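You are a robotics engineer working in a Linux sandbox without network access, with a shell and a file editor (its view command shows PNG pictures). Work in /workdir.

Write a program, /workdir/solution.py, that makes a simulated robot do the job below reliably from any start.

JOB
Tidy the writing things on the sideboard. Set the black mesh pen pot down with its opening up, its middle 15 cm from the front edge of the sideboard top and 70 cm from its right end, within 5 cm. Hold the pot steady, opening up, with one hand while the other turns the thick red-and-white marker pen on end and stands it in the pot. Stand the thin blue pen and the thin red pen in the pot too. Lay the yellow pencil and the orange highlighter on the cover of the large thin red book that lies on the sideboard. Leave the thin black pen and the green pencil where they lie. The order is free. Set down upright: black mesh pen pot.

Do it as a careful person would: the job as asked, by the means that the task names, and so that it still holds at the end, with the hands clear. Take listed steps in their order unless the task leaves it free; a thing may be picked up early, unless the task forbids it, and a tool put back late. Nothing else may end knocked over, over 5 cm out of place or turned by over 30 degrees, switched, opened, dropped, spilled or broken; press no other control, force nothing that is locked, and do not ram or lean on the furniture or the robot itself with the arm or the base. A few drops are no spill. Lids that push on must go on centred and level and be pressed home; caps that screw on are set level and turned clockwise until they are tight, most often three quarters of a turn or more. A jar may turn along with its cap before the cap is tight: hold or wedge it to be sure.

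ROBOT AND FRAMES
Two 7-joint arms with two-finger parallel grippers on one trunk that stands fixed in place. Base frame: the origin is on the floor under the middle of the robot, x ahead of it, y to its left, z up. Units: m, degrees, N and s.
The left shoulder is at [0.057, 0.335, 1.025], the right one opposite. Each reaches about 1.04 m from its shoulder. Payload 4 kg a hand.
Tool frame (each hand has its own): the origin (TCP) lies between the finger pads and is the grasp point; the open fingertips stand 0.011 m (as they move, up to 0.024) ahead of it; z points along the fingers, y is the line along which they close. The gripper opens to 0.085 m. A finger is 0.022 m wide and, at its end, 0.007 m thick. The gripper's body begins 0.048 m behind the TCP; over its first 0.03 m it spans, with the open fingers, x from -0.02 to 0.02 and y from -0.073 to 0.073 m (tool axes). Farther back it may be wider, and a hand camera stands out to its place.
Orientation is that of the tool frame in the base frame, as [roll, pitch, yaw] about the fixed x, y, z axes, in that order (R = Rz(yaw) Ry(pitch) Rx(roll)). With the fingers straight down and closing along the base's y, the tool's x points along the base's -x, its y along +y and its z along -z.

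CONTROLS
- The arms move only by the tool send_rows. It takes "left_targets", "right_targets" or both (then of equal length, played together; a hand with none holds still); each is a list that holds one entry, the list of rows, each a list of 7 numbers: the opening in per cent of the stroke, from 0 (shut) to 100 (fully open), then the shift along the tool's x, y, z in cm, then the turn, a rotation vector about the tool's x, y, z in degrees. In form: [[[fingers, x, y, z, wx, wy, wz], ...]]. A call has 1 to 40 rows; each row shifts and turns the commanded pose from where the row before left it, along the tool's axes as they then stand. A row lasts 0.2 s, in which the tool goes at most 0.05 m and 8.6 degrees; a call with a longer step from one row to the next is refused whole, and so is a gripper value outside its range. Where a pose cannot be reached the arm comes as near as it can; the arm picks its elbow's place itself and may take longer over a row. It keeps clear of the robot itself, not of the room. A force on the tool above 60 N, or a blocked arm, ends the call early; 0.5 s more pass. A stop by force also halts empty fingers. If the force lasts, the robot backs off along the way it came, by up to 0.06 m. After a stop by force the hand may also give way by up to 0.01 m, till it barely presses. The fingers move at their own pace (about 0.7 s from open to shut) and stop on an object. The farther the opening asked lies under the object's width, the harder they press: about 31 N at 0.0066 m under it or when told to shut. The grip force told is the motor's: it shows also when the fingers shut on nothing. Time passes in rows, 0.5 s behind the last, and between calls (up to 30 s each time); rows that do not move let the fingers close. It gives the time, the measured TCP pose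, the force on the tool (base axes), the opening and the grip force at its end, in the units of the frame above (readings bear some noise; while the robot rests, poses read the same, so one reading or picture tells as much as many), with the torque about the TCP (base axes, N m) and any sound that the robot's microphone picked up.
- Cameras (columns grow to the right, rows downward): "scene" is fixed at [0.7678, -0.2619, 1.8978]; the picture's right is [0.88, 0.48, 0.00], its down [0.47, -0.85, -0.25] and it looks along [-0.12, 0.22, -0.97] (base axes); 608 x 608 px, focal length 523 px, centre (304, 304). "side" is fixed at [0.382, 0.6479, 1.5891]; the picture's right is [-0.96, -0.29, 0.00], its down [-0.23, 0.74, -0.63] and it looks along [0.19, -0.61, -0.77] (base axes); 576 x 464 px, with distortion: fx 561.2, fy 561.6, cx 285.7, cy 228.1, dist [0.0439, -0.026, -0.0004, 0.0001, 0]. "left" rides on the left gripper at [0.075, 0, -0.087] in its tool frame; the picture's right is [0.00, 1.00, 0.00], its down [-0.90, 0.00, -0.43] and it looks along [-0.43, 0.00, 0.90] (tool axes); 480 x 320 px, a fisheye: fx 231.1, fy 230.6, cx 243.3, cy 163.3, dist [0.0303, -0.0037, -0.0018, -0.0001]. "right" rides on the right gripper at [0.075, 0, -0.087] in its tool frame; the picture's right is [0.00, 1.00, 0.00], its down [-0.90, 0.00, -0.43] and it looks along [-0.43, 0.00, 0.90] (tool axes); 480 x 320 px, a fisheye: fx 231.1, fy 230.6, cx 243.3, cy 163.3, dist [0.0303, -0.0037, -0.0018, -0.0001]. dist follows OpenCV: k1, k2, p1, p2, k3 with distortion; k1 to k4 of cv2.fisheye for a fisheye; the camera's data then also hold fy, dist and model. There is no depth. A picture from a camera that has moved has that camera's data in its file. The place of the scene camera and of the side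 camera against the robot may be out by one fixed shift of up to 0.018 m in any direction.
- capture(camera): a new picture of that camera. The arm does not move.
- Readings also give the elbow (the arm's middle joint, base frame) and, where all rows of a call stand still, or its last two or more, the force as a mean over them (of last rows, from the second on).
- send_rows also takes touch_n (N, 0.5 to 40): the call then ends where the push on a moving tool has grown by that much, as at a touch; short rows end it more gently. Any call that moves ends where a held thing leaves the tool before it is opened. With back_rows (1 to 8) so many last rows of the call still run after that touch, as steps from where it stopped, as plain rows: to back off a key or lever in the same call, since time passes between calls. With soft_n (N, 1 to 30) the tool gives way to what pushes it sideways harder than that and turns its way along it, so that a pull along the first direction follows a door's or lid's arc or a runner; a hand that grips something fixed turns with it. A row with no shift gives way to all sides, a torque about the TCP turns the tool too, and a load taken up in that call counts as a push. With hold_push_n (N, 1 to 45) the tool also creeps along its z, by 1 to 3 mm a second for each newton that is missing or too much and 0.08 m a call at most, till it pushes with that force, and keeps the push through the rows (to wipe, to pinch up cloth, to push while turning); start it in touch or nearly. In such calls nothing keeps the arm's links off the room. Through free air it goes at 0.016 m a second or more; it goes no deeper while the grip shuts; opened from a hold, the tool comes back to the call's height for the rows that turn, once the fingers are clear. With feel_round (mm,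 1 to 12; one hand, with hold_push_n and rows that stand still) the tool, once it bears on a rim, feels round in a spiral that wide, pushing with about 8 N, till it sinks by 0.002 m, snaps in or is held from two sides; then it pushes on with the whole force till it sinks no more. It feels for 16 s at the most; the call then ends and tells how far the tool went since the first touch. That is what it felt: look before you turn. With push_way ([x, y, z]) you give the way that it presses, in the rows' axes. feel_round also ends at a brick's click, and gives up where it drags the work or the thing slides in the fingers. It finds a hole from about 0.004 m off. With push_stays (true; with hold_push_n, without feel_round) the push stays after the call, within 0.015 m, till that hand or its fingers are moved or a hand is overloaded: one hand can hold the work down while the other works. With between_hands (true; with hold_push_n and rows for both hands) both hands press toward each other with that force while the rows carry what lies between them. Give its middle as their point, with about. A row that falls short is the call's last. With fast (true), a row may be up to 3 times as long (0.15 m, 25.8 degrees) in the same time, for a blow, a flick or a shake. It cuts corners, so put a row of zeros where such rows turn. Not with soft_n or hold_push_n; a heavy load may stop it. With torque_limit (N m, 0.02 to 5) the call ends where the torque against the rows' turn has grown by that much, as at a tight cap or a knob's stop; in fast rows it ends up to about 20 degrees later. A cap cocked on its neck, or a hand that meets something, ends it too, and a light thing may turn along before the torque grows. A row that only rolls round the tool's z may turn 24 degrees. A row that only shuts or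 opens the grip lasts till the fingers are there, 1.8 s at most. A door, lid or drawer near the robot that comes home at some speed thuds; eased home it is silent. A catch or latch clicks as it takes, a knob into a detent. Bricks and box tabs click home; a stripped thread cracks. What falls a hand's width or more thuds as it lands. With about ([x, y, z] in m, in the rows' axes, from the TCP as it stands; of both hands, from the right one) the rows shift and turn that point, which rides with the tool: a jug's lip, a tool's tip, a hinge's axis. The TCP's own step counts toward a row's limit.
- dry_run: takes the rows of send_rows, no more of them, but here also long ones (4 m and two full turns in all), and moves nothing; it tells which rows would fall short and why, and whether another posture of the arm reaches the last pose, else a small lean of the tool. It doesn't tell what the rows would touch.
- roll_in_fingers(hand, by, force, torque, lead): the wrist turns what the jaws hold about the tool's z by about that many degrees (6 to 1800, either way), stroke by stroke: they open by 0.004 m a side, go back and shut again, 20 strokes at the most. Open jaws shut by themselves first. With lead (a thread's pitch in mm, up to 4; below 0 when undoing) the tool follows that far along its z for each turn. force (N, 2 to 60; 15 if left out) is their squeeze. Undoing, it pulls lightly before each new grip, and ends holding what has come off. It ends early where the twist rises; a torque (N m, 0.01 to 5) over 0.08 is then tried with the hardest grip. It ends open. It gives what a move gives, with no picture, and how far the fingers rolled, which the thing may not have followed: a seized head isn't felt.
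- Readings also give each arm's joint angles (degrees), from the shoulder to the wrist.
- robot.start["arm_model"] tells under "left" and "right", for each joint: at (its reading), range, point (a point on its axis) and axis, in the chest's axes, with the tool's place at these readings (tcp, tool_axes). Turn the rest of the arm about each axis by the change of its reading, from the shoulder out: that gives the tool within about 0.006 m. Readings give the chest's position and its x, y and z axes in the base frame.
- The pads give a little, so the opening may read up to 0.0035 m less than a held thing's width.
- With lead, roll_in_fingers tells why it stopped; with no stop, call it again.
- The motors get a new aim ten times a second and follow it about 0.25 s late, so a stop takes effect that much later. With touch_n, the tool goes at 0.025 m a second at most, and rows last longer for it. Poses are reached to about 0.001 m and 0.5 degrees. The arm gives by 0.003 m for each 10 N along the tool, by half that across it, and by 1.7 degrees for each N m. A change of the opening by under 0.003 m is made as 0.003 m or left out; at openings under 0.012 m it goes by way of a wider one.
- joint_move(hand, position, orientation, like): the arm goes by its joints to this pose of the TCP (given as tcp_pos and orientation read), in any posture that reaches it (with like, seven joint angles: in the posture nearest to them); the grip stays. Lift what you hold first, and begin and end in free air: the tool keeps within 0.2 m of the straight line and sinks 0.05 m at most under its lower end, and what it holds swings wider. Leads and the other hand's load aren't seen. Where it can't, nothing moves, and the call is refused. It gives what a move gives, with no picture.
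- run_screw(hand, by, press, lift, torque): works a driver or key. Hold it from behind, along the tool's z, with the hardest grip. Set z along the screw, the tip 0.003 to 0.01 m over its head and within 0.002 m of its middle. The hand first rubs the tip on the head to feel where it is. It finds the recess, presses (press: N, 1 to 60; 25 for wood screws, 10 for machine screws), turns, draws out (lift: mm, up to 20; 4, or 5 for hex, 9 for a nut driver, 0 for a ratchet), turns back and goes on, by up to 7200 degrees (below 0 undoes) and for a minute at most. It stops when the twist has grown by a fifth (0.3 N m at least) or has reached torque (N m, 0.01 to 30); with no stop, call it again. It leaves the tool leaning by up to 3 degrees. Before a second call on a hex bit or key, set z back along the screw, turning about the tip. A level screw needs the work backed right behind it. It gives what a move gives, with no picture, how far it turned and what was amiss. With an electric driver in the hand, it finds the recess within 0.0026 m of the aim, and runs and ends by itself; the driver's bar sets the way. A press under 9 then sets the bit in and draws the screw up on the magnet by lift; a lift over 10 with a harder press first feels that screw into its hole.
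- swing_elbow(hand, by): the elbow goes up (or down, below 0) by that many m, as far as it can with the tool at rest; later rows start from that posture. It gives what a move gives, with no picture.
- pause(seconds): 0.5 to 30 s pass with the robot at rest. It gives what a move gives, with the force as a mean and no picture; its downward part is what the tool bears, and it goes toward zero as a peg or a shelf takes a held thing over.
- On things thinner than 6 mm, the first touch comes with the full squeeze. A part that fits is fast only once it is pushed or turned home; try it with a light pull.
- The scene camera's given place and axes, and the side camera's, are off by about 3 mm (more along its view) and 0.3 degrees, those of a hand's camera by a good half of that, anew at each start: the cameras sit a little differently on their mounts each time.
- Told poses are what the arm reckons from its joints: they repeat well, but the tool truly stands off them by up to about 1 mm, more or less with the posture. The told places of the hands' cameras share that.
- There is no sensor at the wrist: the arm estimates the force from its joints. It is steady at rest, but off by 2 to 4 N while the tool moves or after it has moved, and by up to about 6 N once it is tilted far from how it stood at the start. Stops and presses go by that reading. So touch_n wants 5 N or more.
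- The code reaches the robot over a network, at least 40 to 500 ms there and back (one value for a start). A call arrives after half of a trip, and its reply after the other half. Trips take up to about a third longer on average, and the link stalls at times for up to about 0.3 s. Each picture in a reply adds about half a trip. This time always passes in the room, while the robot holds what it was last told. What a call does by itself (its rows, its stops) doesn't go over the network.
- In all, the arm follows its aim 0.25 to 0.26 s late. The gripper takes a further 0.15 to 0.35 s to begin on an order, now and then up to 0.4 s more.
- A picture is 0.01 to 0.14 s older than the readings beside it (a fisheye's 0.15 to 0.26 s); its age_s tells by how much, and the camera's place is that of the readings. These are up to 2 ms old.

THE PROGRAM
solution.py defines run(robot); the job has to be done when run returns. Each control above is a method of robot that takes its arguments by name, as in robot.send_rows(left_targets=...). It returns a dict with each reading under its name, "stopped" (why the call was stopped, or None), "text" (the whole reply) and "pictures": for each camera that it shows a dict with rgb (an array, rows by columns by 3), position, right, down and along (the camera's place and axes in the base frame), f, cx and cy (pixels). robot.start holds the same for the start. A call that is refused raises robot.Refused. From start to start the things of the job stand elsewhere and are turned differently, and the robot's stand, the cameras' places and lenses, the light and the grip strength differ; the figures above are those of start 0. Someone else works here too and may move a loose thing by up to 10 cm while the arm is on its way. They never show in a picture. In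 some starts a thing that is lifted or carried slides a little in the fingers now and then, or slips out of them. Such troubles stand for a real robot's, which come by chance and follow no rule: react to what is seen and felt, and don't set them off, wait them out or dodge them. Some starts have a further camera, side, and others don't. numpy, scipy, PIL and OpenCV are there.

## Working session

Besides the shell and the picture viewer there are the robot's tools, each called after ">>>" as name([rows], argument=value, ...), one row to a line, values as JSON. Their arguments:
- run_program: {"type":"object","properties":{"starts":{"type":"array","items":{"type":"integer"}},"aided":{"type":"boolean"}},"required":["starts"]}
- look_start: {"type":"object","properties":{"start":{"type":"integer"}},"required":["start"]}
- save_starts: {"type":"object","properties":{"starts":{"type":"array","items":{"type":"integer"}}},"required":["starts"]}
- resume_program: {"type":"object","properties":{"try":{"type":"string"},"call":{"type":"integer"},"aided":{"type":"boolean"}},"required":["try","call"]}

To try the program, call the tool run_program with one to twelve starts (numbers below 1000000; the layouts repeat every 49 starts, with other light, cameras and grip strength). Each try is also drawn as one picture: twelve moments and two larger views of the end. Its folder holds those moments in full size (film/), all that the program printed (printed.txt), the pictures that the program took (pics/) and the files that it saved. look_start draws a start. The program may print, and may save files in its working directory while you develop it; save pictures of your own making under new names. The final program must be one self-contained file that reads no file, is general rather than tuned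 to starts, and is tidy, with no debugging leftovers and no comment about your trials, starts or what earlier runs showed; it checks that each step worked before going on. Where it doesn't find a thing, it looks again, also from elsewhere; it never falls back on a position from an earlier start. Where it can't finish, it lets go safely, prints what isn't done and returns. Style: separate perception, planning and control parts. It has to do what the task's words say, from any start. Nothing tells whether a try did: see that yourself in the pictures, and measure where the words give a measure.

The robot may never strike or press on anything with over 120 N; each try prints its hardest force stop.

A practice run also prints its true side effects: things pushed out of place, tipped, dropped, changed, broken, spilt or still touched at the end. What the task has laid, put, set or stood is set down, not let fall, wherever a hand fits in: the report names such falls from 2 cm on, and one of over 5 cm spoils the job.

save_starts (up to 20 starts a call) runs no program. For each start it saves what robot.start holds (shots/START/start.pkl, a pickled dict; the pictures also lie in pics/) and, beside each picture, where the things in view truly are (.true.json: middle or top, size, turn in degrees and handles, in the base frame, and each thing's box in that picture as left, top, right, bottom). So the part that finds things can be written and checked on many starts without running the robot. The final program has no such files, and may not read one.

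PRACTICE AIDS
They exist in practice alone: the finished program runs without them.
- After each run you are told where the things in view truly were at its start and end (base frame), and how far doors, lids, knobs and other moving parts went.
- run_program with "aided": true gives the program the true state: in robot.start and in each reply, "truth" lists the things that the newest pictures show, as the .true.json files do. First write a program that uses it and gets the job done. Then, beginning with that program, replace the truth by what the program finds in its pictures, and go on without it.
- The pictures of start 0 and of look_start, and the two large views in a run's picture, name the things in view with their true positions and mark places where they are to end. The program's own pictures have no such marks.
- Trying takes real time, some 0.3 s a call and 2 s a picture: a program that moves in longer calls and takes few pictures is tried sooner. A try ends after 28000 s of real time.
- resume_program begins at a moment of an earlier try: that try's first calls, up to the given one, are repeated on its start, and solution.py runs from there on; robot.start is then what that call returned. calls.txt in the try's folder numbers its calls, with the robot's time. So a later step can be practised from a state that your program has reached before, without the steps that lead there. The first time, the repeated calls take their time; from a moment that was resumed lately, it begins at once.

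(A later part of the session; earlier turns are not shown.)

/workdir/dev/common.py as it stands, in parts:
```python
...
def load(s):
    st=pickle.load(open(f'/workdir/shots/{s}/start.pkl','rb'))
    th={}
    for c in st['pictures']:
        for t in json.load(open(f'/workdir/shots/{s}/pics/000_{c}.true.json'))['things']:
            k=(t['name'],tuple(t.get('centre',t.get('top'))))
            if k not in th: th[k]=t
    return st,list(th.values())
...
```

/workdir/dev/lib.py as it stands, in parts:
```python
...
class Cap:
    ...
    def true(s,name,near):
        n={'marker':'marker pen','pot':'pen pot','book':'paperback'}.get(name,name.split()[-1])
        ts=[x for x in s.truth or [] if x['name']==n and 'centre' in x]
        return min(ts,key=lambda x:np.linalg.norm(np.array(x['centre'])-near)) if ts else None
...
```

```bash
cd /workdir && sed -n 1,400p src/40_control.py
```

```text
# ======================================================================================
# Control
# ======================================================================================

MOST_ROWS = 40
MOST_STEPS = 30
MOST_LOOKS = 4
GUARD_FORCE = 9
TOUCH_FORCE = 5
TRAVEL_OPENING = 0.04
POT_GRIP_OPENING = 2 * POT_RADIUS - 0.0088
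POT_TOLERANCE = 0.025
EASY_GRASP = 4.2
SEATING_SLACKS = (0.015, 0.02, 0.035)


class Setback(Exception):
    """A step did not go as planned."""


def rows_along(start, path, opening):
    """A path of poses as the rows that send_rows takes."""
    fingers = float(np.clip(100 * opening / STROKE, 0, 100))
    rows = []
    for before, after in zip([start, *path], path):
        spin = np.degrees(Rotation.from_matrix(before.axes.T @ after.axes).as_rotvec())
        rows.append([fingers, *map(float, 100 * before.to_tool(after.position)), *map(float, spin)])
    return rows


class Body:
    """The two arms: their readings, and checked moves along paths."""

    def __init__(self, robot):
        self.robot, self.readings = robot, robot.start
        self.arms = {hand: Arm(robot.start["arm_model"][hand], robot.start["chest position"], robot.start["chest axes"])
                     for hand in HANDS}
        self.asked = {hand: STROKE for hand in HANDS}

    def pose(self, hand):
        axes = Rotation.from_euler("xyz", self.readings[f"{hand}_orientation"], degrees=True).as_matrix()
        return Pose(np.array(self.readings[f"{hand}_tcp_pos"]), axes)

    def joints(self, hand):
        return np.array(self.readings[f"{hand}_joint angles"])

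    def width(self, hand):
        return self.readings[f"{hand}_width"]

    def spheres(self, hand):
        return np.vstack([self.arms[hand].link_spheres(self.joints(hand)),
                          placed(hand_spheres(self.width(hand)), [self.pose(hand)])[0]])

    def is_gripping(self, hand, radius):
        """Whether the fingers press on something as wide as a thing of this radius."""
        return -0.0055 < self.width(hand) - 2 * radius < 0.007 and self.width(hand) > self.asked[hand] + 0.002

    def is_at(self, hand, pose, distance=0.005, angle=3):
        now = self.pose(hand)
        return np.linalg.norm(now.position - pose.position) < distance and angle_between(now.axes, pose.axes) < angle

    def can_follow(self, hand, path):
        """Whether a dry run of the path reaches all of its poses."""
        stride = -(-len(path) // MOST_ROWS)
        rows = rows_along(self.pose(hand), path[::-stride][::-1], self.asked[hand])
        try:
            return "fall short" not in self.robot.dry_run(**{f"{hand}_targets": [rows]})["text"]
        except self.robot.Refused:
            return False

    def send(self, hand, path, force=None):
        """Send the hand along a short path, and tell why it stopped, if it did."""
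        options = {} if force is None else {"touch_n": force}
        rows = rows_along(self.pose(hand), path, self.asked[hand])
        try:
            self.readings = self.robot.send_rows(**{f"{hand}_targets": [rows]}, **options)
        except self.robot.Refused as refusal:
            raise Setback(f"a move of the {hand} hand was refused: {refusal}") from refusal
        return self.readings["stopped"]

    def move(self, hand, path, opening=None, guard=None):
        """Follow a path to its end; with a guard, slowly and giving up at that push."""
        if opening is not None:
            self.asked[hand] = opening
        for first in range(0, len(path), MOST_ROWS):
            part = path[first:first + MOST_ROWS]
            stopped = self.send(hand, part, guard)
            if stopped or not self.is_at(hand, part[-1]):
                raise Setback(stopped or f"the {hand} hand fell short")

    def go(self, hand, pose, step=0.02, guard=None):
        self.move(hand, leg(self.pose(hand), pose, step), guard=guard)

    def feel(self, hand, pose, direction, beyond):
        """Creep to a pose and on in that direction until a touch; gives how far short of the pose that was.

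        The force is only an estimate, so an early touch has to be felt twice.
        """
        for _ in range(2):
            self.send(hand, leg(self.pose(hand), pose.shifted(beyond * direction), 0.003)[:MOST_ROWS], TOUCH_FORCE)
            short = float((pose.position - self.pose(hand).position) @ direction)
            if short < 0.005:
                break
        return short

    def grip(self, hand, opening):
        self.asked[hand] = opening
        self.send(hand, [self.pose(hand)])

    def swing(self, hand, pose, posture):
        """Go by the joints to a pose, in the posture nearest to the one given; tells whether that was possible."""
        orientation = Rotation.from_matrix(pose.axes).as_euler("xyz", degrees=True)
        try:
            self.readings = self.robot.joint_move(hand=hand, position=pose.position.tolist(),
                                                  orientation=orientation.tolist(), like=list(map(float, posture)))
        except self.robot.Refused:
            return False
        return self.is_at(hand, pose)


class Eyes:
    """Takes pictures and keeps the model of the sideboard up to date."""

    def __init__(self, robot, body):
        self.robot, self.body = robot, body
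        self.world = World(*WITHIN_REACH)
        self.scene_shift = np.zeros(3)
        self.scene = None
        self.wood = {}

    def view(self, camera, held=None):
        """A new view from a camera, past the arms and what that camera's hand holds."""
        picture = self.robot.capture(camera=camera)["pictures"][camera]
        view = View(picture, self.scene_shift if camera == "scene" else np.zeros(3))
        view = view.hiding(np.vstack([self.body.spheres(hand) for hand in HANDS]))
        if held is not None:
            view = view.hiding(held.to_base(self.body.pose(camera)).spheres(45))
        view.balance(self.world.bare_wood(), self.wood.get(camera))
        self.wood[camera] = view.wood
        return view

    def update(self, view, names):
        """Update the book, the pot and the things named; gives the names of those that the view shows."""
        world = self.world
        if world.book is None or not view.fisheye or view.is_close(world.book.centre):
            world.book = find_book(view, world)
        shown = {"pot"} if update_pot(world, view) else set()
        past_tall_things = view.hiding(world.tall_spheres())
        for name in names:
            if update_lying(world, past_tall_things, name):
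                world.standing.pop(name, None)
                shown.add(name)
        return shown

    def look_over(self):
        """Update everything from the scene camera."""
        self.scene = self.view("scene")
        self.update(self.scene, KINDS)

    def look_closely(self, hand, held=None):
        """Update what is near a hand; gives the view and the names of the things that it shows."""
        view = self.view(hand, held)
        return view, self.update(view, [name for name, rod in self.world.lying.items() if view.is_close(rod.centre)])

    def look_into_pot(self, views, expected=(), sought=()):
        """Update what stands in the pot, and add the pens expected or sought there that the views show."""
        standing = self.world.standing
        for name in FOR_THE_POT:
            if name == "red pen" and "marker" in standing:
                # The marker's cap would pass for the red pen.
                views = [view.hiding(standing["marker"].spheres(30) * (1, 1, 1, 1.3)) for view in views]
            likely = name in standing or name in expected
            if likely or name in sought:
                rod, quality = find_standing(views, self.world.pot, name)
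                if quality >= (STANDING_STAYS if likely else STANDING_FOUND):
                    standing[name] = rod

    def measure_top(self, views):
        """Find the top's edges, and then what is on it, from a view of each hand."""
        world = self.world
        for edge, outward in (("front", -AHEAD), ("back", AHEAD)):
            insides = [np.array([view.position[0] + 0.05, view.position[1] / 2, TOP_HEIGHT]) for view in views.values()]
            points = [find_edge(view, inside, outward, 0.3, 0.4) for view, inside in zip(views.values(), insides)]
            if any(point is None for point in points) or abs(points[0][0] - points[1][0]) > 0.015:
                return False
            setattr(world, edge, float(points[0][0] + points[1][0]) / 2)
        world.right, world.left = views["right"].position[1] - 0.5, views["left"].position[1] + 0.5
        world.plant = np.vstack([find_plant(view, world) for view in views.values()])
        world.book = find_book(views["right"], world) or find_book(views["left"], world)
        for edge, outward in (("right", -LEFTWARD), ("left", LEFTWARD)):
            inside = np.array([(world.front + world.back) / 2, views[edge].position[1], TOP_HEIGHT])
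            view = views[edge].hiding(world.covering_spheres())
            point = find_edge(view, inside, outward, 0.45 * (world.back - world.front), 0.55)
            if point is None:
                return False
            setattr(world, edge, float(point[1]))
        for view in views.values():
            self.update(view, KINDS)
        return True

    def align_scene_camera(self):
        """Shift the scene camera until it agrees with the hands' cameras."""
        view, pairs = self.view("scene"), []
        for name, rod in self.world.lying.items():
            seen, quality = find_lying(view, self.world, name, rod.centre)
            if quality >= ROD_FOUND and seen.offset_from(rod) < 0.04:
                pairs.append((seen.centre, rod.centre))
        if len(pairs) >= 2:
            self.scene_shift = camera_shift(view.position, *zip(*pairs))


class Skills:
    """What the hands can do with the things. Each skill looks before it acts and checks its outcome."""

    def __init__(self, robot):
        self.body = Body(robot)
        self.eyes = Eyes(robot, self.body)
        self.world = self.eyes.world
        self.held = {}
        self.pot_hand = None
        self.resting = {hand: np.array(HOME_POSTURE) for hand in HANDS}

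    def planner(self, hand):
        """Plans made at home keep farther off the joints' limits, which leaves room to amend them on the way."""
        reserve = FAR_RESERVE if self.body.is_at(hand, HOME[hand]) else NEAR_RESERVE
        return Planner(self.body.arms[hand], self.world, self.body.spheres(OTHER[hand]), reserve)

    def state(self, hand):
        return self.body.joints(hand), self.body.pose(hand)

    def choose(self, hand, plans):
        """The first of the plans that the robot confirms, or None."""
        return next((plan for plan in itertools.islice(plans, 5) if self.body.can_follow(hand, plan.path)), None)

    def require(self, hand, plans):
        plan = self.choose(hand, plans)
        if plan is None:
            raise Setback(f"the {hand} hand has no way to go on")
        return plan

    def close_in(self, hand, plans, look, plan=None):
        """Go to a plan's first stop, look and plan anew, until the stop stays about where it is."""
        plan = plan or self.require(hand, plans())
        for _ in range(MOST_LOOKS):
            self.body.move(hand, plan.approach, plan.opening)
            look()
            plan = self.require(hand, plans())
            if self.body.is_at(hand, plan.approach[-1], 0.025, 20):
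                break
        self.body.move(hand, plan.approach, plan.opening)
        return plan

    def travel(self, hand, goal):
        """Bring an empty hand to a pose; tells whether there was a way."""
        opening = self.body.width(hand)
        found = self.planner(hand).route(*self.state(hand), goal, opening)
        if found is not None:
            self.body.move(hand, found[0])
        return found is not None

    def go_home(self, hand):
        """Bring an empty hand home. Where no path is found, it first backs off upward, as far as it gets."""
        body = self.body
        for _ in range(3):
            if body.is_at(hand, HOME[hand]) or self.travel(hand, HOME[hand]):
                break
            pose = body.pose(hand)
            retreat = self.planner(hand).raised(pose.backed(0.03), HOME[hand].position[2])
            body.send(hand, leg(pose, retreat, 0.02)[:MOST_ROWS], GUARD_FORCE)
        if np.abs(body.joints(hand) - self.resting[hand]).max() > 20 or not body.is_at(hand, HOME[hand]):
            self.settle(hand)
        if body.asked[hand] != TRAVEL_OPENING:
            body.grip(hand, TRAVEL_OPENING)

    def settle(self, hand):
        """Bring the arm from free air into its resting posture, in stages if it has to turn over on the way."""
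        body, arm = self.body, self.body.arms[hand]
        if not body.swing(hand, HOME[hand], HOME_POSTURE):
            postures = np.linspace(body.joints(hand), HOME_POSTURE, 16)
            if self.planner(hand).room(np.array([arm.spheres(q, STROKE) for q in postures])).min() > 0.03:
                for posture in postures[3::3]:
                    body.swing(hand, arm.forward(posture)[0], posture)
            if not body.swing(hand, HOME[hand], HOME_POSTURE):
                self.travel(hand, HOME[hand])
                return
        self.resting[hand] = body.joints(hand)

    def survey(self):
        """Measure the sideboard with the hands' cameras, from other places if the first views do not do."""
        for hand in HANDS:
            self.settle(hand)
        for ahead in (0.55, 0.62, 0.58, 0.51):
            views = {}
            for hand in HANDS:
                lookout = Pose(np.array([ahead, HOME[hand].position[1], 1.12]), tool_axes(0, 20))
                self.body.move(hand, leg(self.body.pose(hand), lookout), TRAVEL_OPENING)
                views[hand] = self.eyes.view(hand)
                self.body.go(hand, HOME[hand], 0.03)
            if self.eyes.measure_top(views):
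                return self.eyes.align_scene_camera()
        raise Setback("the edges of the sideboard are not found")

    def inspect(self, y, sought=()):
        """Look from close by at the stretch of the top around y, and into the pot if it stands there."""
        world = self.world
        hand = "left" if y > 0 else "right"
        if self.travel(hand, Pose(np.array([world.front + 0.12, y, 1.0]), tool_axes(0, 25))):
            view = self.eyes.view(hand)
            self.eyes.update(view, KINDS)
            if world.pot is not None and view.is_close(world.pot + POT_HEIGHT * UP):
                self.eyes.look_into_pot([view], sought=[name for name in sought if name not in world.lying])
        self.go_home(hand)

    def pick_plans(self, hand, name, by_the_end, onward, limit=np.inf, planner=None):
        """Plans to take a lying thing with a grasp that costs no more than the limit."""
        planner = planner or self.planner(hand)
        if name not in planner.world.lying:
            return iter(())
        grasps = planner.grasps(planner.world.lying[name], by_the_end, self.body.pose(hand))
        return planner.pick(*self.state(hand), self.body.width(hand), [g for g in grasps if g.cost <= limit], onward)

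    def pick(self, hand, name, plans, plan=None):
        """Come down over a lying thing, make sure that it is still there, and take it."""
        body, world = self.body, self.world

        def look():
            if name not in self.eyes.look_closely(hand)[1]:
                world.lying.pop(name, None)
                raise Setback(f"the {name} is not where it was")

        for _ in range(MOST_LOOKS):
            grasp, plan = self.close_in(hand, plans, look, plan).action, None
            aim = world.lying[name]
            try:
                body.go(hand, grasp.pose.backed(0.035), guard=GUARD_FORCE)
                self.eyes.look_closely(hand)
                if name in world.lying and world.lying[name].offset_from(aim) < 0.007:
                    return self.grasp(hand, grasp)
            except Setback:
                if hand not in self.held:
                    body.grip(hand, grasp.opening)
                    body.go(hand, grasp.hover)
                raise
            body.go(hand, grasp.hover)
        raise Setback(f"the {name} does not keep still")

    def grasp(self, hand, grasp):
        """Feel for the surface beside the thing, shut the fingers just over it and lift."""
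        body, name = self.body, grasp.held.name
        body.go(hand, grasp.pose.backed(0.012), guard=GUARD_FORCE)
        short = body.feel(hand, grasp.pose, grasp.pose.axes[:, 2], 0.007)
        if short > 0.006:
            raise Setback(f"the fingers met something over the {name}")
        body.go(hand, body.pose(hand).shifted(0.0005 * UP) if short > -0.005 else grasp.pose)
        body.grip(hand, 0.0)
        if not body.is_gripping(hand, grasp.held.kind.radius):
            raise Setback(f"the fingers missed the {name}")
        self.held[hand] = grasp.held
        del self.world.lying[name]
        body.go(hand, grasp.lifted, 0.01)

    def look_with_load(self, hand):
        """Look around, and at how the held thing sits in the fingers."""
        held = self.held[hand]
        if not self.body.is_gripping(hand, held.kind.radius):
            raise Setback(f"the {held.name} has left the fingers")
        view, shown = self.eyes.look_closely(hand, held)
        seen, quality = find_held(view, self.body.pose(hand), held)
        if quality >= HELD_FOUND:
            self.held[hand] = seen
        return view, shown

    def lay(self, hand, spots):
        """Lay the held thing on one of the spots, which are worked out by spots(planner, name)."""
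        body, name = self.body, self.held[hand].name
        opening = 2 * KINDS[name].radius + 0.014

        def plans():
            planner = self.planner(hand)
            return planner.lay(*self.state(hand), self.held[hand], opening, spots(planner, name))

        pose = self.close_in(hand, plans, partial(self.look_with_load, hand)).action
        if body.feel(hand, pose, -UP, 0.012) > 0.014:
            body.go(hand, pose.shifted(0.025 * UP))
            raise Setback(f"something is in the way of the {name}")
        self.let_go(hand, opening)

    def let_go(self, hand, opening):
        """Release a thing that lies on its support, withdraw and see where it has come to rest."""
        self.body.grip(hand, opening)
        rod = self.held.pop(hand).to_base(self.body.pose(hand))
        self.world.lying[rod.name] = rod
        self.body.go(hand, self.body.pose(hand).backed(HOVER), 0.012)
        if rod.name not in self.eyes.look_closely(hand)[1]:
            self.world.lying.pop(rod.name, None)

    def look_at_pot(self, hand):
        """Before a pen goes in, see where the pot is and what stands in it."""
        view, shown = self.look_with_load(hand)
        if "pot" not in shown and self.pot_hand is None:
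```

```bash
cd /workdir && sed -n 400,700p src/40_control.py; cat dev/lib.py; cat dev/recorder.py
```

```text
        if "pot" not in shown and self.pot_hand is None:
            self.eyes.scene = self.eyes.view("scene")
            if not update_pot(self.world, self.eyes.scene):
                raise Setback("the pot is not where it was")
        self.eyes.look_into_pot([view, self.eyes.scene])

    def stand(self, hand):
        """Turn the held pen on end and stand it in the pot."""
        body, world, name = self.body, self.world, self.held[hand].name

        def plans(look_first):
            return self.planner(hand).stand(*self.state(hand), self.held[hand], look_first)

        for slack in SEATING_SLACKS:
            body.move(hand, self.require(hand, plans(True)).approach)
            self.look_at_pot(hand)
            way = self.close_in(hand, partial(plans, False), partial(self.look_with_load, hand)).action
            if self.insert(hand, way, slack):
                break
        else:
            raise Setback(f"the {name} does not go into the pot")
        body.grip(hand, way.opening)
        world.standing[name] = self.held.pop(hand).to_base(body.pose(hand))
        body.move(hand, way.withdrawal(body.pose(hand)))
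        view, _ = self.eyes.look_closely(hand)
        del world.standing[name]
        self.eyes.look_into_pot([view], expected=[name])
        if name not in world.standing:
            raise Setback(f"the {name} is not seen in the pot")

    def insert(self, hand, way, slack):
        """Lower the held pen to the pot's floor; if it is not there in the end, within slack, draw it out again."""
        body, held = self.body, self.held[hand]
        down = unit(way.seated.position - way.entry.position)
        if body.send(hand, leg(body.pose(hand), way.seated.shifted(-0.026 * down), 0.01), GUARD_FORCE):
            short = (way.seated.position - body.pose(hand).position) @ down
        else:
            short = body.feel(hand, way.seated, down, 0.02)
        seated = short < slack
        if seated:
            self.look_with_load(hand)
            tip = min(self.held[hand].to_base(body.pose(hand)).points(2), key=lambda end: end[2])
            on_floor = short > -0.016 or abs(tip[2] - TOP_HEIGHT - POT_FLOOR) < 0.01
            seated = on_floor and level_distance(tip, self.world.pot) < POT_RADIUS
        if self.pot_hand is not None and not body.is_gripping(self.pot_hand, POT_RADIUS):
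            body.go(hand, way.entry, 0.012)
            raise Setback("the pot has left the fingers")
        if not seated:
            body.go(hand, way.entry, 0.012)
            if not body.is_gripping(hand, held.kind.radius):
                raise Setback(f"the {held.name} has left the fingers")
        return seated

    def pot_plans(self, hand, place, yaws):
        return self.planner(hand).take_pot(*self.state(hand), self.body.width(hand), place, yaws)

    def hold_pot(self, hand, plan):
        """Take the pot, set it down where the plan ends, and keep hold of it there."""
        body, world = self.body, self.world
        end = plan.action.end
        plans = partial(self.pot_plans, hand, pot_under(end), (bearing(end.axes[:, 2]), *POT_YAWS[hand]))

        def look():
            view, shown = self.eyes.look_closely(hand)
            if "pot" not in shown:
                raise Setback("the pot is not where it was")
            self.eyes.look_into_pot([view, self.eyes.scene])

        move = self.close_in(hand, plans, look, plan).action
        body.go(hand, move.grip.backed(0.05), 0.01, GUARD_FORCE)
        if "pot" not in self.eyes.look_closely(hand)[1] or level_distance(world.pot, pot_under(move.grip)) > 0.008:
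            body.go(hand, Planner.before_pot(move.grip), 0.01)
            raise Setback("the pot is not where it was")
        self.grip_pot(hand, move.grip)
        if not body.is_at(hand, move.end, 0.012):
            try:
                body.move(hand, move.carrying)
            finally:
                self.lower_pot(hand)
        if "pot" not in self.eyes.look_closely(hand)[1] or not body.is_gripping(hand, POT_RADIUS):
            raise Setback("the pot does not stand upright in the fingers")
        slid_down = body.pose(hand).position[2] - move.end.position[2]
        if slid_down > 0.008:
            body.grip(hand, STROKE)
            self.grip_pot(hand, body.pose(hand).shifted(-slid_down * UP))

    def grip_pot(self, hand, grip):
        self.pot_hand = hand
        self.body.go(hand, grip, 0.01, GUARD_FORCE)
        self.body.grip(hand, POT_GRIP_OPENING)
        if not self.body.is_gripping(hand, POT_RADIUS):
            raise Setback("the fingers missed the pot")

    def lower_pot(self, hand):
        """Set the carried pot down, by touch, right under the hand."""
        pose = self.body.pose(hand)
        height = pose.position[2] - TOP_HEIGHT - POT_GRIP_HEIGHT
        if self.body.is_gripping(hand, POT_RADIUS):
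            self.body.feel(hand, pose.shifted(-height * UP), -UP, 0.01)
        self.world.move_pot(pot_under(pose))

    def release_pot(self):
        hand, self.pot_hand = self.pot_hand, None
        self.body.grip(hand, STROKE)
        self.body.go(hand, Planner.before_pot(self.body.pose(hand)), 0.01)
        self.eyes.look_closely(hand)

    def put_down(self, hand):
        """Free a hand of its pen, laying that on the top if it is still in the fingers."""
        held = self.held[hand]
        if self.body.is_gripping(hand, held.kind.radius):
            try:
                return self.lay(hand, Planner.spots_on_top)
            except Setback:
                if hand not in self.held:
                    return
        if self.body.is_gripping(hand, held.kind.radius):
            pose = self.body.pose(hand)
            self.body.send(hand, leg(pose, pose.shifted((TOP_HEIGHT - pose.position[2]) * UP), 0.01), GUARD_FORCE)
            return self.let_go(hand, 2 * held.kind.radius + 0.014)
        del self.held[hand]

    def rest(self):
        """Let go of everything safely and bring both hands home."""
        for hand in list(self.held):
            self.put_down(hand)
        if self.pot_hand is not None:
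            self.go_home(OTHER[self.pot_hand])
            self.release_pot()
        for hand in HANDS:
            self.go_home(hand)


class Job:
    """Chooses the next step from how things stand, until nothing is left to do."""

    def __init__(self, robot):
        self.skills = Skills(robot)
        self.world = self.skills.world
        self.shifted = []
        self.setbacks = Counter()

    def missing(self):
        """The things of the job whose place is not known."""
        world = self.world
        names = [name for name in FOR_THE_BOOK + FOR_THE_POT if name not in world.lying and name not in world.standing]
        return names + [name for name, thing in (("pot", world.pot), ("book", world.book)) if thing is None]

    def is_pot_placed(self):
        return self.world.pot is not None and level_distance(self.world.pot, self.world.pot_goal) < POT_TOLERANCE

    def left_to_do(self):
        undone = [f"lay the {name} on the book" for name in FOR_THE_BOOK if not self.world.is_on_book(name)]
        undone += [f"stand the {name} in the pot" for name in FOR_THE_POT if name not in self.world.standing]
        return undone + ["set the pot in its place"] * (not self.is_pot_placed())

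    def steps(self):
        """The steps that are open, most wanted first, each as a method and its arguments.

        Such a method tells whether it found a way and was carried out.
        """
        world = self.world
        ways = {}
        if world.book is not None:
            ways.update({name: self.lay_on_book for name in FOR_THE_BOOK if not world.is_on_book(name)})
        if world.pot is not None:
            ways.update({name: self.stand_pen for name in THIN_PENS}, marker=self.stand_marker)
        for group in ((*FOR_THE_BOOK, "marker"), THIN_PENS):
            names = [name for name in group if name in ways and name in world.lying]
            for limit in (EASY_GRASP, np.inf):
                yield from ((ways[name], name, limit) for name in names)
                yield from ((self.shift_aside, name, limit) for name in names if name not in self.shifted)
            if world.pot is not None and not self.is_pot_placed():
                yield (self.place_pot,)
        stuck = [name for name in ways if name in world.lying and self.shifted.count(name) < 2]
        yield from ((self.shift_aside, name, np.inf) for name in stuck)

    def hands_for(self, name):
        """Both hands, the nearer one first."""
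        return HANDS if self.world.lying[name].centre[1] > 0 else HANDS[::-1]

    def fetch(self, hands, name, by_the_end, onward, limit):
        """Pick a thing up with the first of the hands that can bring it where it has to go."""
        for hand in hands:
            plans = partial(self.skills.pick_plans, hand, name, by_the_end, onward)
            plan = self.skills.choose(hand, plans(limit))
            if plan is not None:
                self.skills.pick(hand, name, partial(plans, limit + 1.5), plan)
                return hand
        return None

    def carry_over(self, hands, name, spots, limit):
        """Take a lying thing and lay it on one of the spots."""
        def onward(planner, joints, grasp):
            roomy_spots = spots(planner, name, 0.014 if limit == EASY_GRASP else 0.002)
            return planner.lay(joints, grasp.lifted, grasp.held, grasp.opening, roomy_spots)

        hand = self.fetch(hands, name, False, onward, limit)
        if hand is not None:
            self.skills.lay(hand, spots)
        return hand is not None

    def lay_on_book(self, name, limit):
        return self.carry_over(HANDS[::-1], name, Planner.spots_on_book, limit)

    def shift_aside(self, name, limit):
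        """Move a thing to where it is easier to take."""
        shifted = self.carry_over(self.hands_for(name), name, Planner.spots_on_top, limit)
        self.shifted += [name] * shifted
        return shifted

    @staticmethod
    def into_pot(planner, joints, grasp):
        return planner.stand(joints, grasp.lifted, grasp.held, True)

    def stand_pen(self, name, limit):
        hand = self.fetch(self.hands_for(name), name, True, self.into_pot, limit)
        if hand is not None:
            self.skills.stand(hand)
        return hand is not None

    def stand_marker(self, name, limit):
        """One hand holds the pot, in its final place if that is free, and the other brings the marker."""
        skills, world = self.skills, self.world
        for place, holder in itertools.product((world.pot_goal, world.pot), HANDS):
            hand = OTHER[holder]
            for plan in skills.pot_plans(holder, place, POT_YAWS[holder]):
                holding = skills.body.arms[holder].spheres(plan.joints, 2 * POT_RADIUS)
                planner = Planner(skills.body.arms[hand], world.with_pot_at(place), holding)
                if next(skills.pick_plans(hand, name, True, self.into_pot, limit, planner), None) is None or \
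                        not skills.body.can_follow(holder, plan.path):
                    continue
                skills.hold_pot(holder, plan)
                if self.fetch([hand], name, True, self.into_pot, np.inf) is None:
                    raise Setback(f"the {name} is out of the free hand's reach")
                skills.stand(hand)
                return True
        return False

    def place_pot(self):
        for offset, hand in itertools.product(POT_OFFSETS, HANDS):
            yaws = POT_YAWS[hand] + POT_YAWS[OTHER[hand]]
            plan = self.skills.choose(hand, self.skills.pot_plans(hand, self.world.pot_goal + offset, yaws))
            if plan is not None:
                self.skills.hold_pot(hand, plan)
                return True
        return False

    def search(self):
        """Look for missing things from places along the whole top, and last in the pot."""
        world = self.world
        for y in np.linspace(world.right + 0.22, world.left - 0.42, 4):
            if self.missing():
                self.skills.inspect(y)
        if self.missing() and world.pot is not None:
            self.skills.inspect(world.pot[1], self.missing())

    def attempt(self, method, *arguments):
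        try:
            return method(*arguments)
        except Setback:
            self.setbacks[(method, *arguments)] += 1
            raise

    def take_step(self):
        """Do one step, and tell whether there may be more to do. Steps that keep failing give way to the others."""
        skills, world = self.skills, self.world
        skills.rest()
        skills.eyes.look_over()
        self.search()
        if any(self.attempt(*step) for step in sorted(self.steps(), key=lambda step: self.setbacks[step] // 3)):
            return True
        before = self.left_to_do()
        if world.pot is not None:
            skills.inspect(world.pot[1])
        if world.book is not None:
            skills.inspect(world.book.centre[1])
        return self.left_to_do() != before

    def work(self):
        """Go on step by step. After a setback, the next step starts afresh from what is seen."""
        self.skills.survey()
        for _ in range(MOST_STEPS):
            try:
                if not self.take_step():
                    return
            except Setback as setback:
                print(f"Setback: {setback}")
        self.skills.rest()


def run(robot):
    """Do the job, and print what is left undone."""
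    job = Job(robot)
    try:
        job.work()
    except Setback as setback:
        print(f"Giving up: {setback}")
    undone = job.left_to_do()
    print("Not done: " + "; ".join(undone) if undone else "The writing things are tidied.")
import sys,pickle,glob,os,time; sys.path.insert(0,'/workdir/dev')
from common import load
for _f in sorted(glob.glob('/workdir/src/[0-9]*.py')): exec(compile(open(_f).read(),_f,'exec'))
np.set_printoptions(precision=3,suppress=True,linewidth=200)
_st,_=load(0)
ARMS={h:Arm(_st['arm_model'][h],_st['chest position'],_st['chest axes']) for h in HANDS}
class Cap:
    def __init__(s,f):
        s.f=f; c=s.c=pickle.load(open(f,'rb')); s.cam=c['cam']; s.truth=c['truth']; s.stack=c['stack']; w=c['world']
        s.world=World(w['front'],w['back'],w['right'],w['left'],w['pot'],w['book'] and Book(*w['book']),{n:Rod(n,*r) for n,r in w['lying'].items()},{n:Rod(n,*r) for n,r in w['standing'].items()},w['plant'])
        s.held={h:Rod(*r) for h,r in c['held'].items()}
        class R: 
            start=dict(c['state'],arm_model=_st['arm_model']); Refused=Exception
            def capture(self,camera): return {'pictures':{camera:c['pic']}}
        s.body=Body(R()); s.eyes=Eyes(R(),s.body); s.eyes.world=s.world; s.eyes.scene_shift=c['shift']
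    def view(s): return s.eyes.view(s.cam,s.held.get(s.cam))
    def true(s,name,near):
        n={'marker':'marker pen','pot':'pen pot','book':'paperback'}.get(name,name.split()[-1])
        ts=[x for x in s.truth or [] if x['name']==n and 'centre' in x]
        return min(ts,key=lambda x:np.linalg.norm(np.array(x['centre'])-near)) if ts else None
def rdir(run):
    a=str(run).split('_'); return glob.glob(f'/workdir/runs/{int(a[0]):03d}_start'+(a[1] if len(a)>1 else '*'))[0]
def cap(run,n): return Cap(glob.glob(f'{rdir(run)}/cap_{n:03d}_*.pkl')[0])
def caps(run): return [Cap(f) for f in sorted(glob.glob(f'{rdir(run)}/cap_*.pkl'),key=lambda f:int(f.split('cap_')[1].split('_')[0]))]
def draw(im,v,pts,col=(0,255,0),k=1):
    for p in v.project(pts): cv2.circle(im,(int((p[0]+.5)*k),int((p[1]+.5)*k)),1,col,-1)
def montage(ims,cols,out='/workdir/dev/m0.png'):
    ims=list(ims); w=max(i.shape[1] for i in ims); h=max(i.shape[0] for i in ims)
    ims=[np.pad(i,((0,h-i.shape[0]),(0,w-i.shape[1]),(0,0))) for i in ims]
    while len(ims)%cols: ims.append(ims[0]*0)
    cv2.imwrite(out,np.vstack([np.hstack(ims[i:i+cols]) for i in range(0,len(ims),cols)]))


# ---------------------------------------------------------------- dev only
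import pickle as _pk, time as _tm, traceback as _tb
np.set_printoptions(precision=3, suppress=True, linewidth=200)
_LOG = open('log.txt', 'w')
_S = {'n': 0, 'truth': None, 'job': None, 'calls': 0}
def _log(*a):
    j = _S['job']
    print(f"[{_S['calls']:3d} {j.skills.body.readings['time'] if j else 0:6.1f}]", *a, file=_LOG, flush=True)
def _true(name):
    t = _S['truth'] or []
    n = {'marker': 'marker pen', 'pot': 'pen pot', 'book': 'paperback'}.get(name, name.split()[-1])
    return [x for x in t if x['name'] == n and 'centre' in x]
def _err(name, c):
    ts = _true(name)
    if not ts: return ''
    t = min(ts, key=lambda x: np.linalg.norm(np.array(x['centre']) - c))
    return f"err{np.round(1000 * (c - t['centre'])).astype(int)} Tyaw{t['yaw']:.0f} Ttilt{t['tilt']}"
class _Rec:
    def __init__(s, r): s.r = r; s.start = r.start; s.Refused = r.Refused
    def __getattr__(s, k):
        f = getattr(s.r, k)
        def g(**kw):
            try: out = f(**kw)
            except s.Refused as e:
                _log('REFUSED', k, e); raise
            _S['calls'] += 1
            j = _S['job']
            if k == 'capture':
                c = kw['camera']; _S['truth'] = out.get('truth')
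                st = {a: b for a, b in j.skills.body.readings.items() if a not in ('pictures', 'arm_model')}
                w = j.world; rod = lambda r: (r.centre, r.axis)
                wd = dict(front=w.front, back=w.back, right=w.right, left=w.left, pot=w.pot, plant=w.plant,
                          book=w.book and rod(w.book), lying={n: rod(r) for n, r in w.lying.items()},
                          standing={n: rod(r) for n, r in w.standing.items()})
                _pk.dump(dict(pic=out['pictures'][c], cam=c, state=st, truth=out.get('truth'), world=wd, shift=j.skills.eyes.scene_shift,
                              held={h: (r.name, *rod(r)) for h, r in j.skills.held.items()}, stack=[x.name for x in _tb.extract_stack()]),
                         open(f"cap_{_S['calls']:03d}_{c}.pkl", 'wb'))
                _log('capture', c)
            elif k == 'dry_run':
                if 'fall short' in out['text']: _log('DRY', out['text'][:200])
            else:
                h = kw.get('hand') or ('left' if 'left_targets' in kw else 'right')
                n = len(kw[h + '_targets'][0]) if k == 'send_rows' else k
                _log(h[0], n, kw.get('touch_n', ''), np.array(out[h + '_tcp_pos']), 'w', out[h + '_width'], 'F', out[h + '_wrist_force'],
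                     'q', np.round(out[h + '_joint angles']).astype(int), (out['stopped'] or '')[:110], *[l for l in out['text'].split('\n') if 'sound' in l.lower() or 'hear' in l.lower()])
            return out
        return g
def _wrap(cls, name, show=None):
    f = getattr(cls, name)
    def g(self, *a, **k):
        _log('>', name, *[x for x in a if isinstance(x, (str, float))], show(*a) if show else '')
        t = _tm.process_time()
        try: return f(self, *a, **k)
        except Setback as e:
            _log('< SETBACK', name, e); raise
    setattr(cls, name, g)
for _n in ('survey', 'inspect', 'pick', 'lay', 'stand', 'hold_pot', 'release_pot', 'put_down', 'insert'): _wrap(Skills, _n)
_wrap(Skills, 'grasp', lambda h, g: f"cost {g.cost:.1f} open {g.opening:.3f} held {g.held.centre} {g.held.axis} roll {np.degrees(np.arcsin(g.pose.axes[2,1])):.0f}")
for _n in ('lay_on_book', 'shift_aside', 'stand_pen', 'stand_marker', 'place_pot'): _wrap(Job, _n)
def _wrapf(name, show):
    f = globals()[name]
    def g(*a, **k):
        out = f(*a, **k); s = show(out, *a)
        if s: _log('   ', name, s)
        return out
    globals()[name] = g
def _rod(r): return 'none' if r is None else f"{r.name} {r.centre} b{bearing(r.axis):.0f} d{np.degrees(np.arcsin(r.axis[2])):.0f} {_err(r.name, r.centre)}"
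_wrapf('find_lying', lambda o, v, w, n, *a: f"{n} q{o[1]:.2f} " + (f"seen{v.share_seen(o[0].points(15)):.1f} " + _rod(o[0]) if o[1] > 0.2 else ''))
_wrapf('find_standing', lambda o, *a: f"q{o[1]:.2f} " + _rod(o[0]))
_wrapf('find_held', lambda o, v, t, h: f"q{o[1]:.2f} moved {1000 * o[0].offset_from(h):.0f} " + _rod(o[0].to_base(t)) + ' prior ' + _err(h.name, h.to_base(t).centre))
_wrapf('find_pot', lambda o, *a: f"q{o[1]:.2f} {o[0]} " + ('' if o[0] is None else _err('pot', o[0] + 0.049 * UP)))
_wrapf('find_book', lambda o, v, w: None if o is w.book else f"{o.centre} b{bearing(o.axis):.0f} {_err('book', o.centre)}")
_wrapf('find_edge', lambda o, *a: f"{a[2]} {o}")
_wrapf('camera_shift', lambda o, *a: f"{o}")
_wrap_feel = Body.feel
def _feel(self, *a):
    out = _wrap_feel(self, *a); _log(f'    feel short {1000 * out:.1f}'); return out
Body.feel = _feel
_J = Job.__init__
def _init(self, robot): _J(self, robot); _S['job'] = self
Job.__init__ = _init
_run = run
MOST_STEPS = 18
def run(robot):
    t = _tm.process_time()
    try: _run(_Rec(robot))
    except Exception:
        _log(_tb.format_exc()); print(_tb.format_exc()[-900:])
    w = _S['job'].world
    print(f"cpu {_tm.process_time() - t:.0f} calls {_S['calls']} goal {w.pot_goal[:2]} depth {w.back - w.front:.3f} len {w.left - w.right:.3f}")
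```

```bash
cd /workdir && export OMP_NUM_THREADS=1 && cat dev/show.py; ls; ls runs | tail -20; python dev/show.py 17_213 2 59 62 156 226; cat shots/213/*.json 2>/dev/null | head; ls shots | head -80
```

```text
# show.py run cols n...
exec(open('/workdir/dev/lib.py').read())
ims=[]
for n in sys.argv[3:]:
    r=sys.argv[1]
    if ':' in n: r,n=n.split(':')
    c=cap(r,int(n)); im=c.c['pic']['rgb'][...,::-1].copy()
    if c.cam=='scene':
        v=c.view(); g=plane_grid((c.world.front-.03,-0.55),(c.world.front+0.45,0.55),0.81,0.0016)[::-1,::-1]
        im=v.read(im,v.project(g)); im=cv2.resize(im,(480,int(im.shape[0]*480/im.shape[1])),interpolation=cv2.INTER_AREA)
    cv2.putText(im,f'{r}:{n}',(5,18),0,0.6,(0,255,0),1); ims.append(im)
montage(ims,int(sys.argv[2]))
__pycache__
dev
pics
runs
shots
solution.py
src
start0
016_start202
016_start203
016_start204
016_start205
016_start206
016_start207
016_start208
016_start209
017_start210
017_start211
017_start212
017_start213
017_start214
017_start215
017_start216
017_start217
017_start218
017_start219
017_start220
017_start221
0
1
10
11
12
13
14
15
16
17
18
19
2
20
21
22
23
24
25
26
27
28
29
3
30
31
32
33
34
35
36
37
38
39
4
40
41
42
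43
44
45
46
47
48
49
5
50
51
52
53
54
55
56
57
58
59
6
7
8
9
```

View /workdir/dev/m0.png

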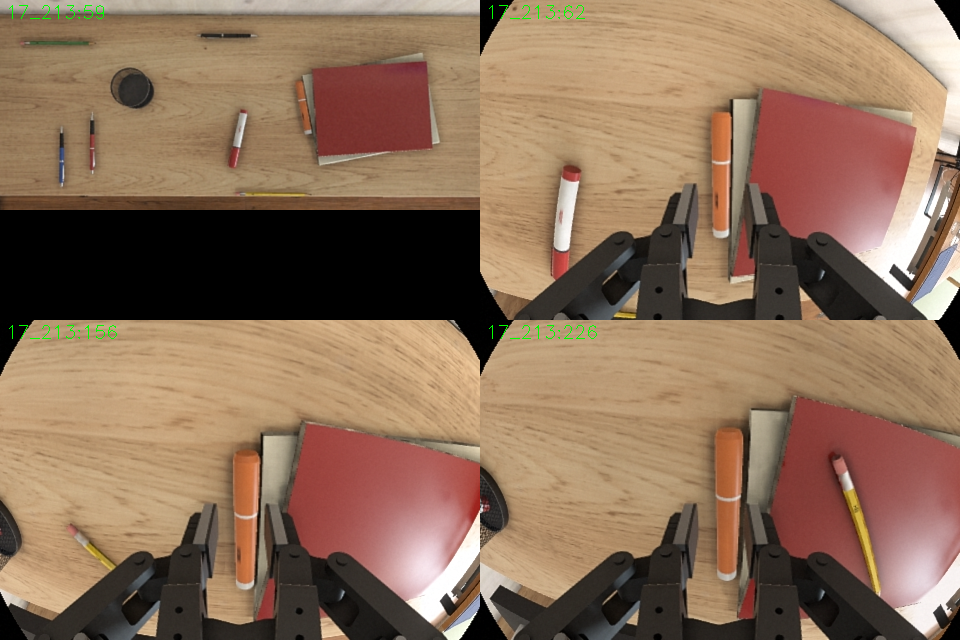

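```bash
cd /workdir && export OMP_NUM_THREADS=1 && cat dev/common.py; python - <<'E'
import json,glob
d=json.load(open(glob.glob('/workdir/shots/0/pics/*scene*.true.json')[0]))
for t in (d if isinstance(d,list) else d.get('things',d)): print(t)
for s in range(0,49):
    f=glob.glob(f'/workdir/shots/{s}/pics/*scene*.true.json')
    if not f: continue
    d=json.load(open(f[0])); d=d if isinstance(d,list) else d['things']
    b=[t for t in d if 'book' in t['name'] or 'paperback' in t['name']]
    print(s,[(t['name'],t.get('centre'),t.get('size'),t.get('yaw')) for t in b])
E
```

```text
import pickle, json, numpy as np, cv2, os
def load(s):
    st=pickle.load(open(f'/workdir/shots/{s}/start.pkl','rb'))
    th={}
    for c in st['pictures']:
        for t in json.load(open(f'/workdir/shots/{s}/pics/000_{c}.true.json'))['things']:
            k=(t['name'],tuple(t.get('centre',t.get('top'))))
            if k not in th: th[k]=t
    return st,list(th.values())
def project(p,P):
    P=np.asarray(P,float); d=P-p['position']
    x=d@p['right'];y=d@p['down'];z=d@p['along']
    m=p.get('model'); fy=p.get('fy',p['f'])
    if m=='fisheye':
        r=np.hypot(x,y)+1e-12; t=np.arctan2(r,z);k=p['dist'];t2=t*t
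        td=t*(1+t2*(k[0]+t2*(k[1]+t2*(k[2]+t2*k[3]))))
        a=x/r*td;b=y/r*td
    else:
        a=x/z;b=y/z
        if 'dist' in p:
            k1,k2,p1,p2,k3=p['dist'];r2=a*a+b*b;s=1+r2*(k1+r2*(k2+r2*k3))
            a,b=a*s+2*p1*a*b+p2*(r2+2*a*a),b*s+p1*(r2+2*b*b)+2*p2*a*b
    return np.stack([p['f']*a+p['cx'],fy*b+p['cy']],-1)
def ortho(p,z=0.805,x0=0.38,x1=1.0,y0=-0.75,y1=0.8,res=0.002):
    xs=np.arange(x1,x0,-res);ys=np.arange(y1,y0,-res)
    X,Y=np.meshgrid(xs,ys,indexing='ij')
    uv=project(p,np.stack([X,Y,np.full_like(X,z)],-1)).astype(np.float32)
    return cv2.remap(p['rgb'],uv[...,0],uv[...,1],cv2.INTER_CUBIC)
{'name': 'pen pot', 'centre': [0.72, 0.192, 0.849], 'size': [0.08, 0.08, 0.098], 'yaw': -90.0, 'tilt': 0, 'foot_top_z': [0.8, 0.898], 'box': [367, 209, 413, 262]}
{'name': 'sideboard top', 'top': [0.688, 0.07, 0.8], 'size': [1.34, 0.408], 'yaw': -90.0}
{'name': 'marker pen', 'centre': [0.595, -0.038, 0.809], 'size': [0.135, 0.02, 0.018], 'yaw': -142.0, 'tilt': 0, 'foot_top_z': [0.8, 0.818], 'box': [253, 297, 317, 315]}
{'name': 'pen', 'centre': [0.57, 0.362, 0.805], 'size': [0.142, 0.012, 0.01], 'yaw': 0.0, 'tilt': 0, 'foot_top_z': [0.8, 0.81], 'box': [334, 140, 388, 167]}
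{'name': 'pen', 'centre': [0.583, 0.27, 0.805], 'size': [0.142, 0.012, 0.01], 'yaw': -93.0, 'tilt': 0, 'foot_top_z': [0.8, 0.81], 'box': [332, 164, 364, 213]}
{'name': 'pencil', 'centre': [0.496, -0.138, 0.804], 'size': [0.172, 0.008, 0.008], 'yaw': -79.0, 'tilt': 0, 'foot_top_z': [0.8, 0.808], 'box': [206, 287, 237, 364]}
{'name': 'paperback', 'centre': [0.68, -0.35, 0.817], 'size': [0.01, 0.2, 0.26], 'yaw': -63.0, 'tilt': 90, 'foot_top_z': [0.812, 0.822], 'box': [168, 377, 318, 548]}
{'name': 'highlighter', 'centre': [0.807, 0.0, 0.808], 'size': [0.122, 0.017, 0.017], 'yaw': -88.0, 'tilt': 0, 'foot_top_z': [0.8, 0.817], 'box': [367, 310, 398, 365]}
0 [('paperback', [0.68, -0.35, 0.817], [0.01, 0.2, 0.26], -63.0)]
1 [('paperback', [0.63, -0.35, 0.817], [0.01, 0.2, 0.26], -63.0)]
2 [('paperback', [0.68, -0.35, 0.817], [0.01, 0.2, 0.26], -63.0)]
3 [('paperback', [0.68, -0.4, 0.817], [0.01, 0.2, 0.26], -63.0)]
4 [('paperback', [0.73, -0.4, 0.817], [0.01, 0.2, 0.26], -63.0)]
5 [('paperback', [0.68, -0.35, 0.817], [0.01, 0.2, 0.26], -63.0)]
6 [('paperback', [0.68, -0.35, 0.817], [0.01, 0.2, 0.26], -63.0), ('paperback', [0.68, -0.35, 0.806], [0.012, 0.21, 0.28], 76.0)]
7 [('paperback', [0.73, -0.4, 0.817], [0.01, 0.2, 0.26], -63.0)]
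8 [('paperback', [0.68, -0.35, 0.817], [0.01, 0.2, 0.26], -63.0)]
9 [('paperback', [0.73, -0.35, 0.817], [0.01, 0.2, 0.26], -63.0)]
10 [('paperback', [0.73, -0.35, 0.817], [0.01, 0.2, 0.26], -63.0)]
11 [('paperback', [0.68, -0.4, 0.817], [0.01, 0.2, 0.26], -63.0), ('paperback', [0.68, -0.4, 0.806], [0.012, 0.21, 0.28], 76.0)]
12 [('paperback', [0.63, -0.35, 0.817], [0.01, 0.2, 0.26], -63.0)]
13 [('paperback', [0.68, -0.35, 0.817], [0.01, 0.2, 0.26], -63.0), ('paperback', [0.68, -0.35, 0.806], [0.012, 0.21, 0.28], 76.0)]
14 [('paperback', [0.63, -0.3, 0.817], [0.01, 0.2, 0.26], -63.0), ('paperback', [0.63, -0.3, 0.806], [0.012, 0.21, 0.28], 76.0)]
15 [('paperback', [0.68, -0.35, 0.817], [0.01, 0.2, 0.26], -63.0)]
16 [('paperback', [0.68, -0.35, 0.817], [0.01, 0.2, 0.26], -63.0), ('paperback', [0.68, -0.35, 0.806], [0.012, 0.21, 0.28], 76.0)]
17 [('paperback', [0.68, -0.3, 0.817], [0.01, 0.2, 0.26], -63.0), ('paperback', [0.68, -0.3, 0.806], [0.012, 0.21, 0.28], 76.0)]
18 [('paperback', [0.68, -0.35, 0.817], [0.01, 0.2, 0.26], -63.0)]
19 [('paperback', [0.63, -0.3, 0.817], [0.01, 0.2, 0.26], -63.0)]
20 [('paperback', [0.73, -0.35, 0.817], [0.01, 0.2, 0.26], -63.0)]
21 [('paperback', [0.68, -0.4, 0.817], [0.01, 0.2, 0.26], -63.0)]
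22 [('paperback', [0.73, -0.4, 0.817], [0.01, 0.2, 0.26], -63.0)]
23 [('paperback', [0.68, -0.4, 0.817], [0.01, 0.2, 0.26], -63.0), ('paperback', [0.68, -0.4, 0.806], [0.012, 0.21, 0.28], 76.0)]
24 [('paperback', [0.68, -0.35, 0.817], [0.01, 0.2, 0.26], -63.0), ('paperback', [0.68, -0.35, 0.806], [0.012, 0.21, 0.28], 76.0)]
25 [('paperback', [0.63, -0.35, 0.817], [0.01, 0.2, 0.26], -63.0)]
26 [('paperback', [0.63, -0.35, 0.817], [0.01, 0.2, 0.26], -63.0), ('paperback', [0.63, -0.35, 0.806], [0.012, 0.21, 0.28], 76.0)]
27 [('paperback', [0.73, -0.35, 0.817], [0.01, 0.2, 0.26], -63.0)]
28 [('paperback', [0.73, -0.3, 0.817], [0.01, 0.2, 0.26], -63.0)]
29 [('paperback', [0.73, -0.35, 0.817], [0.01, 0.2, 0.26], -63.0)]
30 [('paperback', [0.73, -0.35, 0.817], [0.01, 0.2, 0.26], -63.0)]
31 [('paperback', [0.63, -0.4, 0.817], [0.01, 0.2, 0.26], -63.0), ('paperback', [0.63, -0.4, 0.806], [0.012, 0.21, 0.28], 76.0)]
32 [('paperback', [0.63, -0.4, 0.817], [0.01, 0.2, 0.26], -63.0), ('paperback', [0.63, -0.4, 0.806], [0.012, 0.21, 0.28], 76.0)]
33 [('paperback', [0.63, -0.3, 0.817], [0.01, 0.2, 0.26], -63.0)]
34 [('paperback', [0.63, -0.35, 0.817], [0.01, 0.2, 0.26], -63.0), ('paperback', [0.63, -0.35, 0.806], [0.012, 0.21, 0.28], 76.0)]
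35 [('paperback', [0.68, -0.35, 0.817], [0.01, 0.2, 0.26], -63.0)]
36 [('paperback', [0.73, -0.35, 0.817], [0.01, 0.2, 0.26], -63.0)]
37 [('paperback', [0.68, -0.4, 0.817], [0.01, 0.2, 0.26], -63.0)]
38 [('paperback', [0.68, -0.3, 0.817], [0.01, 0.2, 0.26], -63.0)]
39 [('paperback', [0.68, -0.4, 0.817], [0.01, 0.2, 0.26], -63.0)]
40 [('paperback', [0.63, -0.35, 0.817], [0.01, 0.2, 0.26], -63.0)]
41 [('paperback', [0.68, -0.3, 0.817], [0.01, 0.2, 0.26], -63.0)]
42 [('paperback', [0.73, -0.4, 0.817], [0.01, 0.2, 0.26], -63.0)]
43 [('paperback', [0.63, -0.35, 0.817], [0.01, 0.2, 0.26], -63.0)]
44 [('paperback', [0.63, -0.35, 0.817], [0.01, 0.2, 0.26], -63.0)]
45 [('paperback', [0.68, -0.35, 0.817], [0.01, 0.2, 0.26], -63.0)]
46 [('paperback', [0.68, -0.3, 0.817], [0.01, 0.2, 0.26], -63.0)]
47 [('paperback', [0.73, -0.4, 0.817], [0.01, 0.2, 0.26], -63.0)]
48 [('paperback', [0.68, -0.35, 0.817], [0.01, 0.2, 0.26], -63.0), ('paperback', [0.68, -0.35, 0.806], [0.012, 0.21, 0.28], 76.0)]
```

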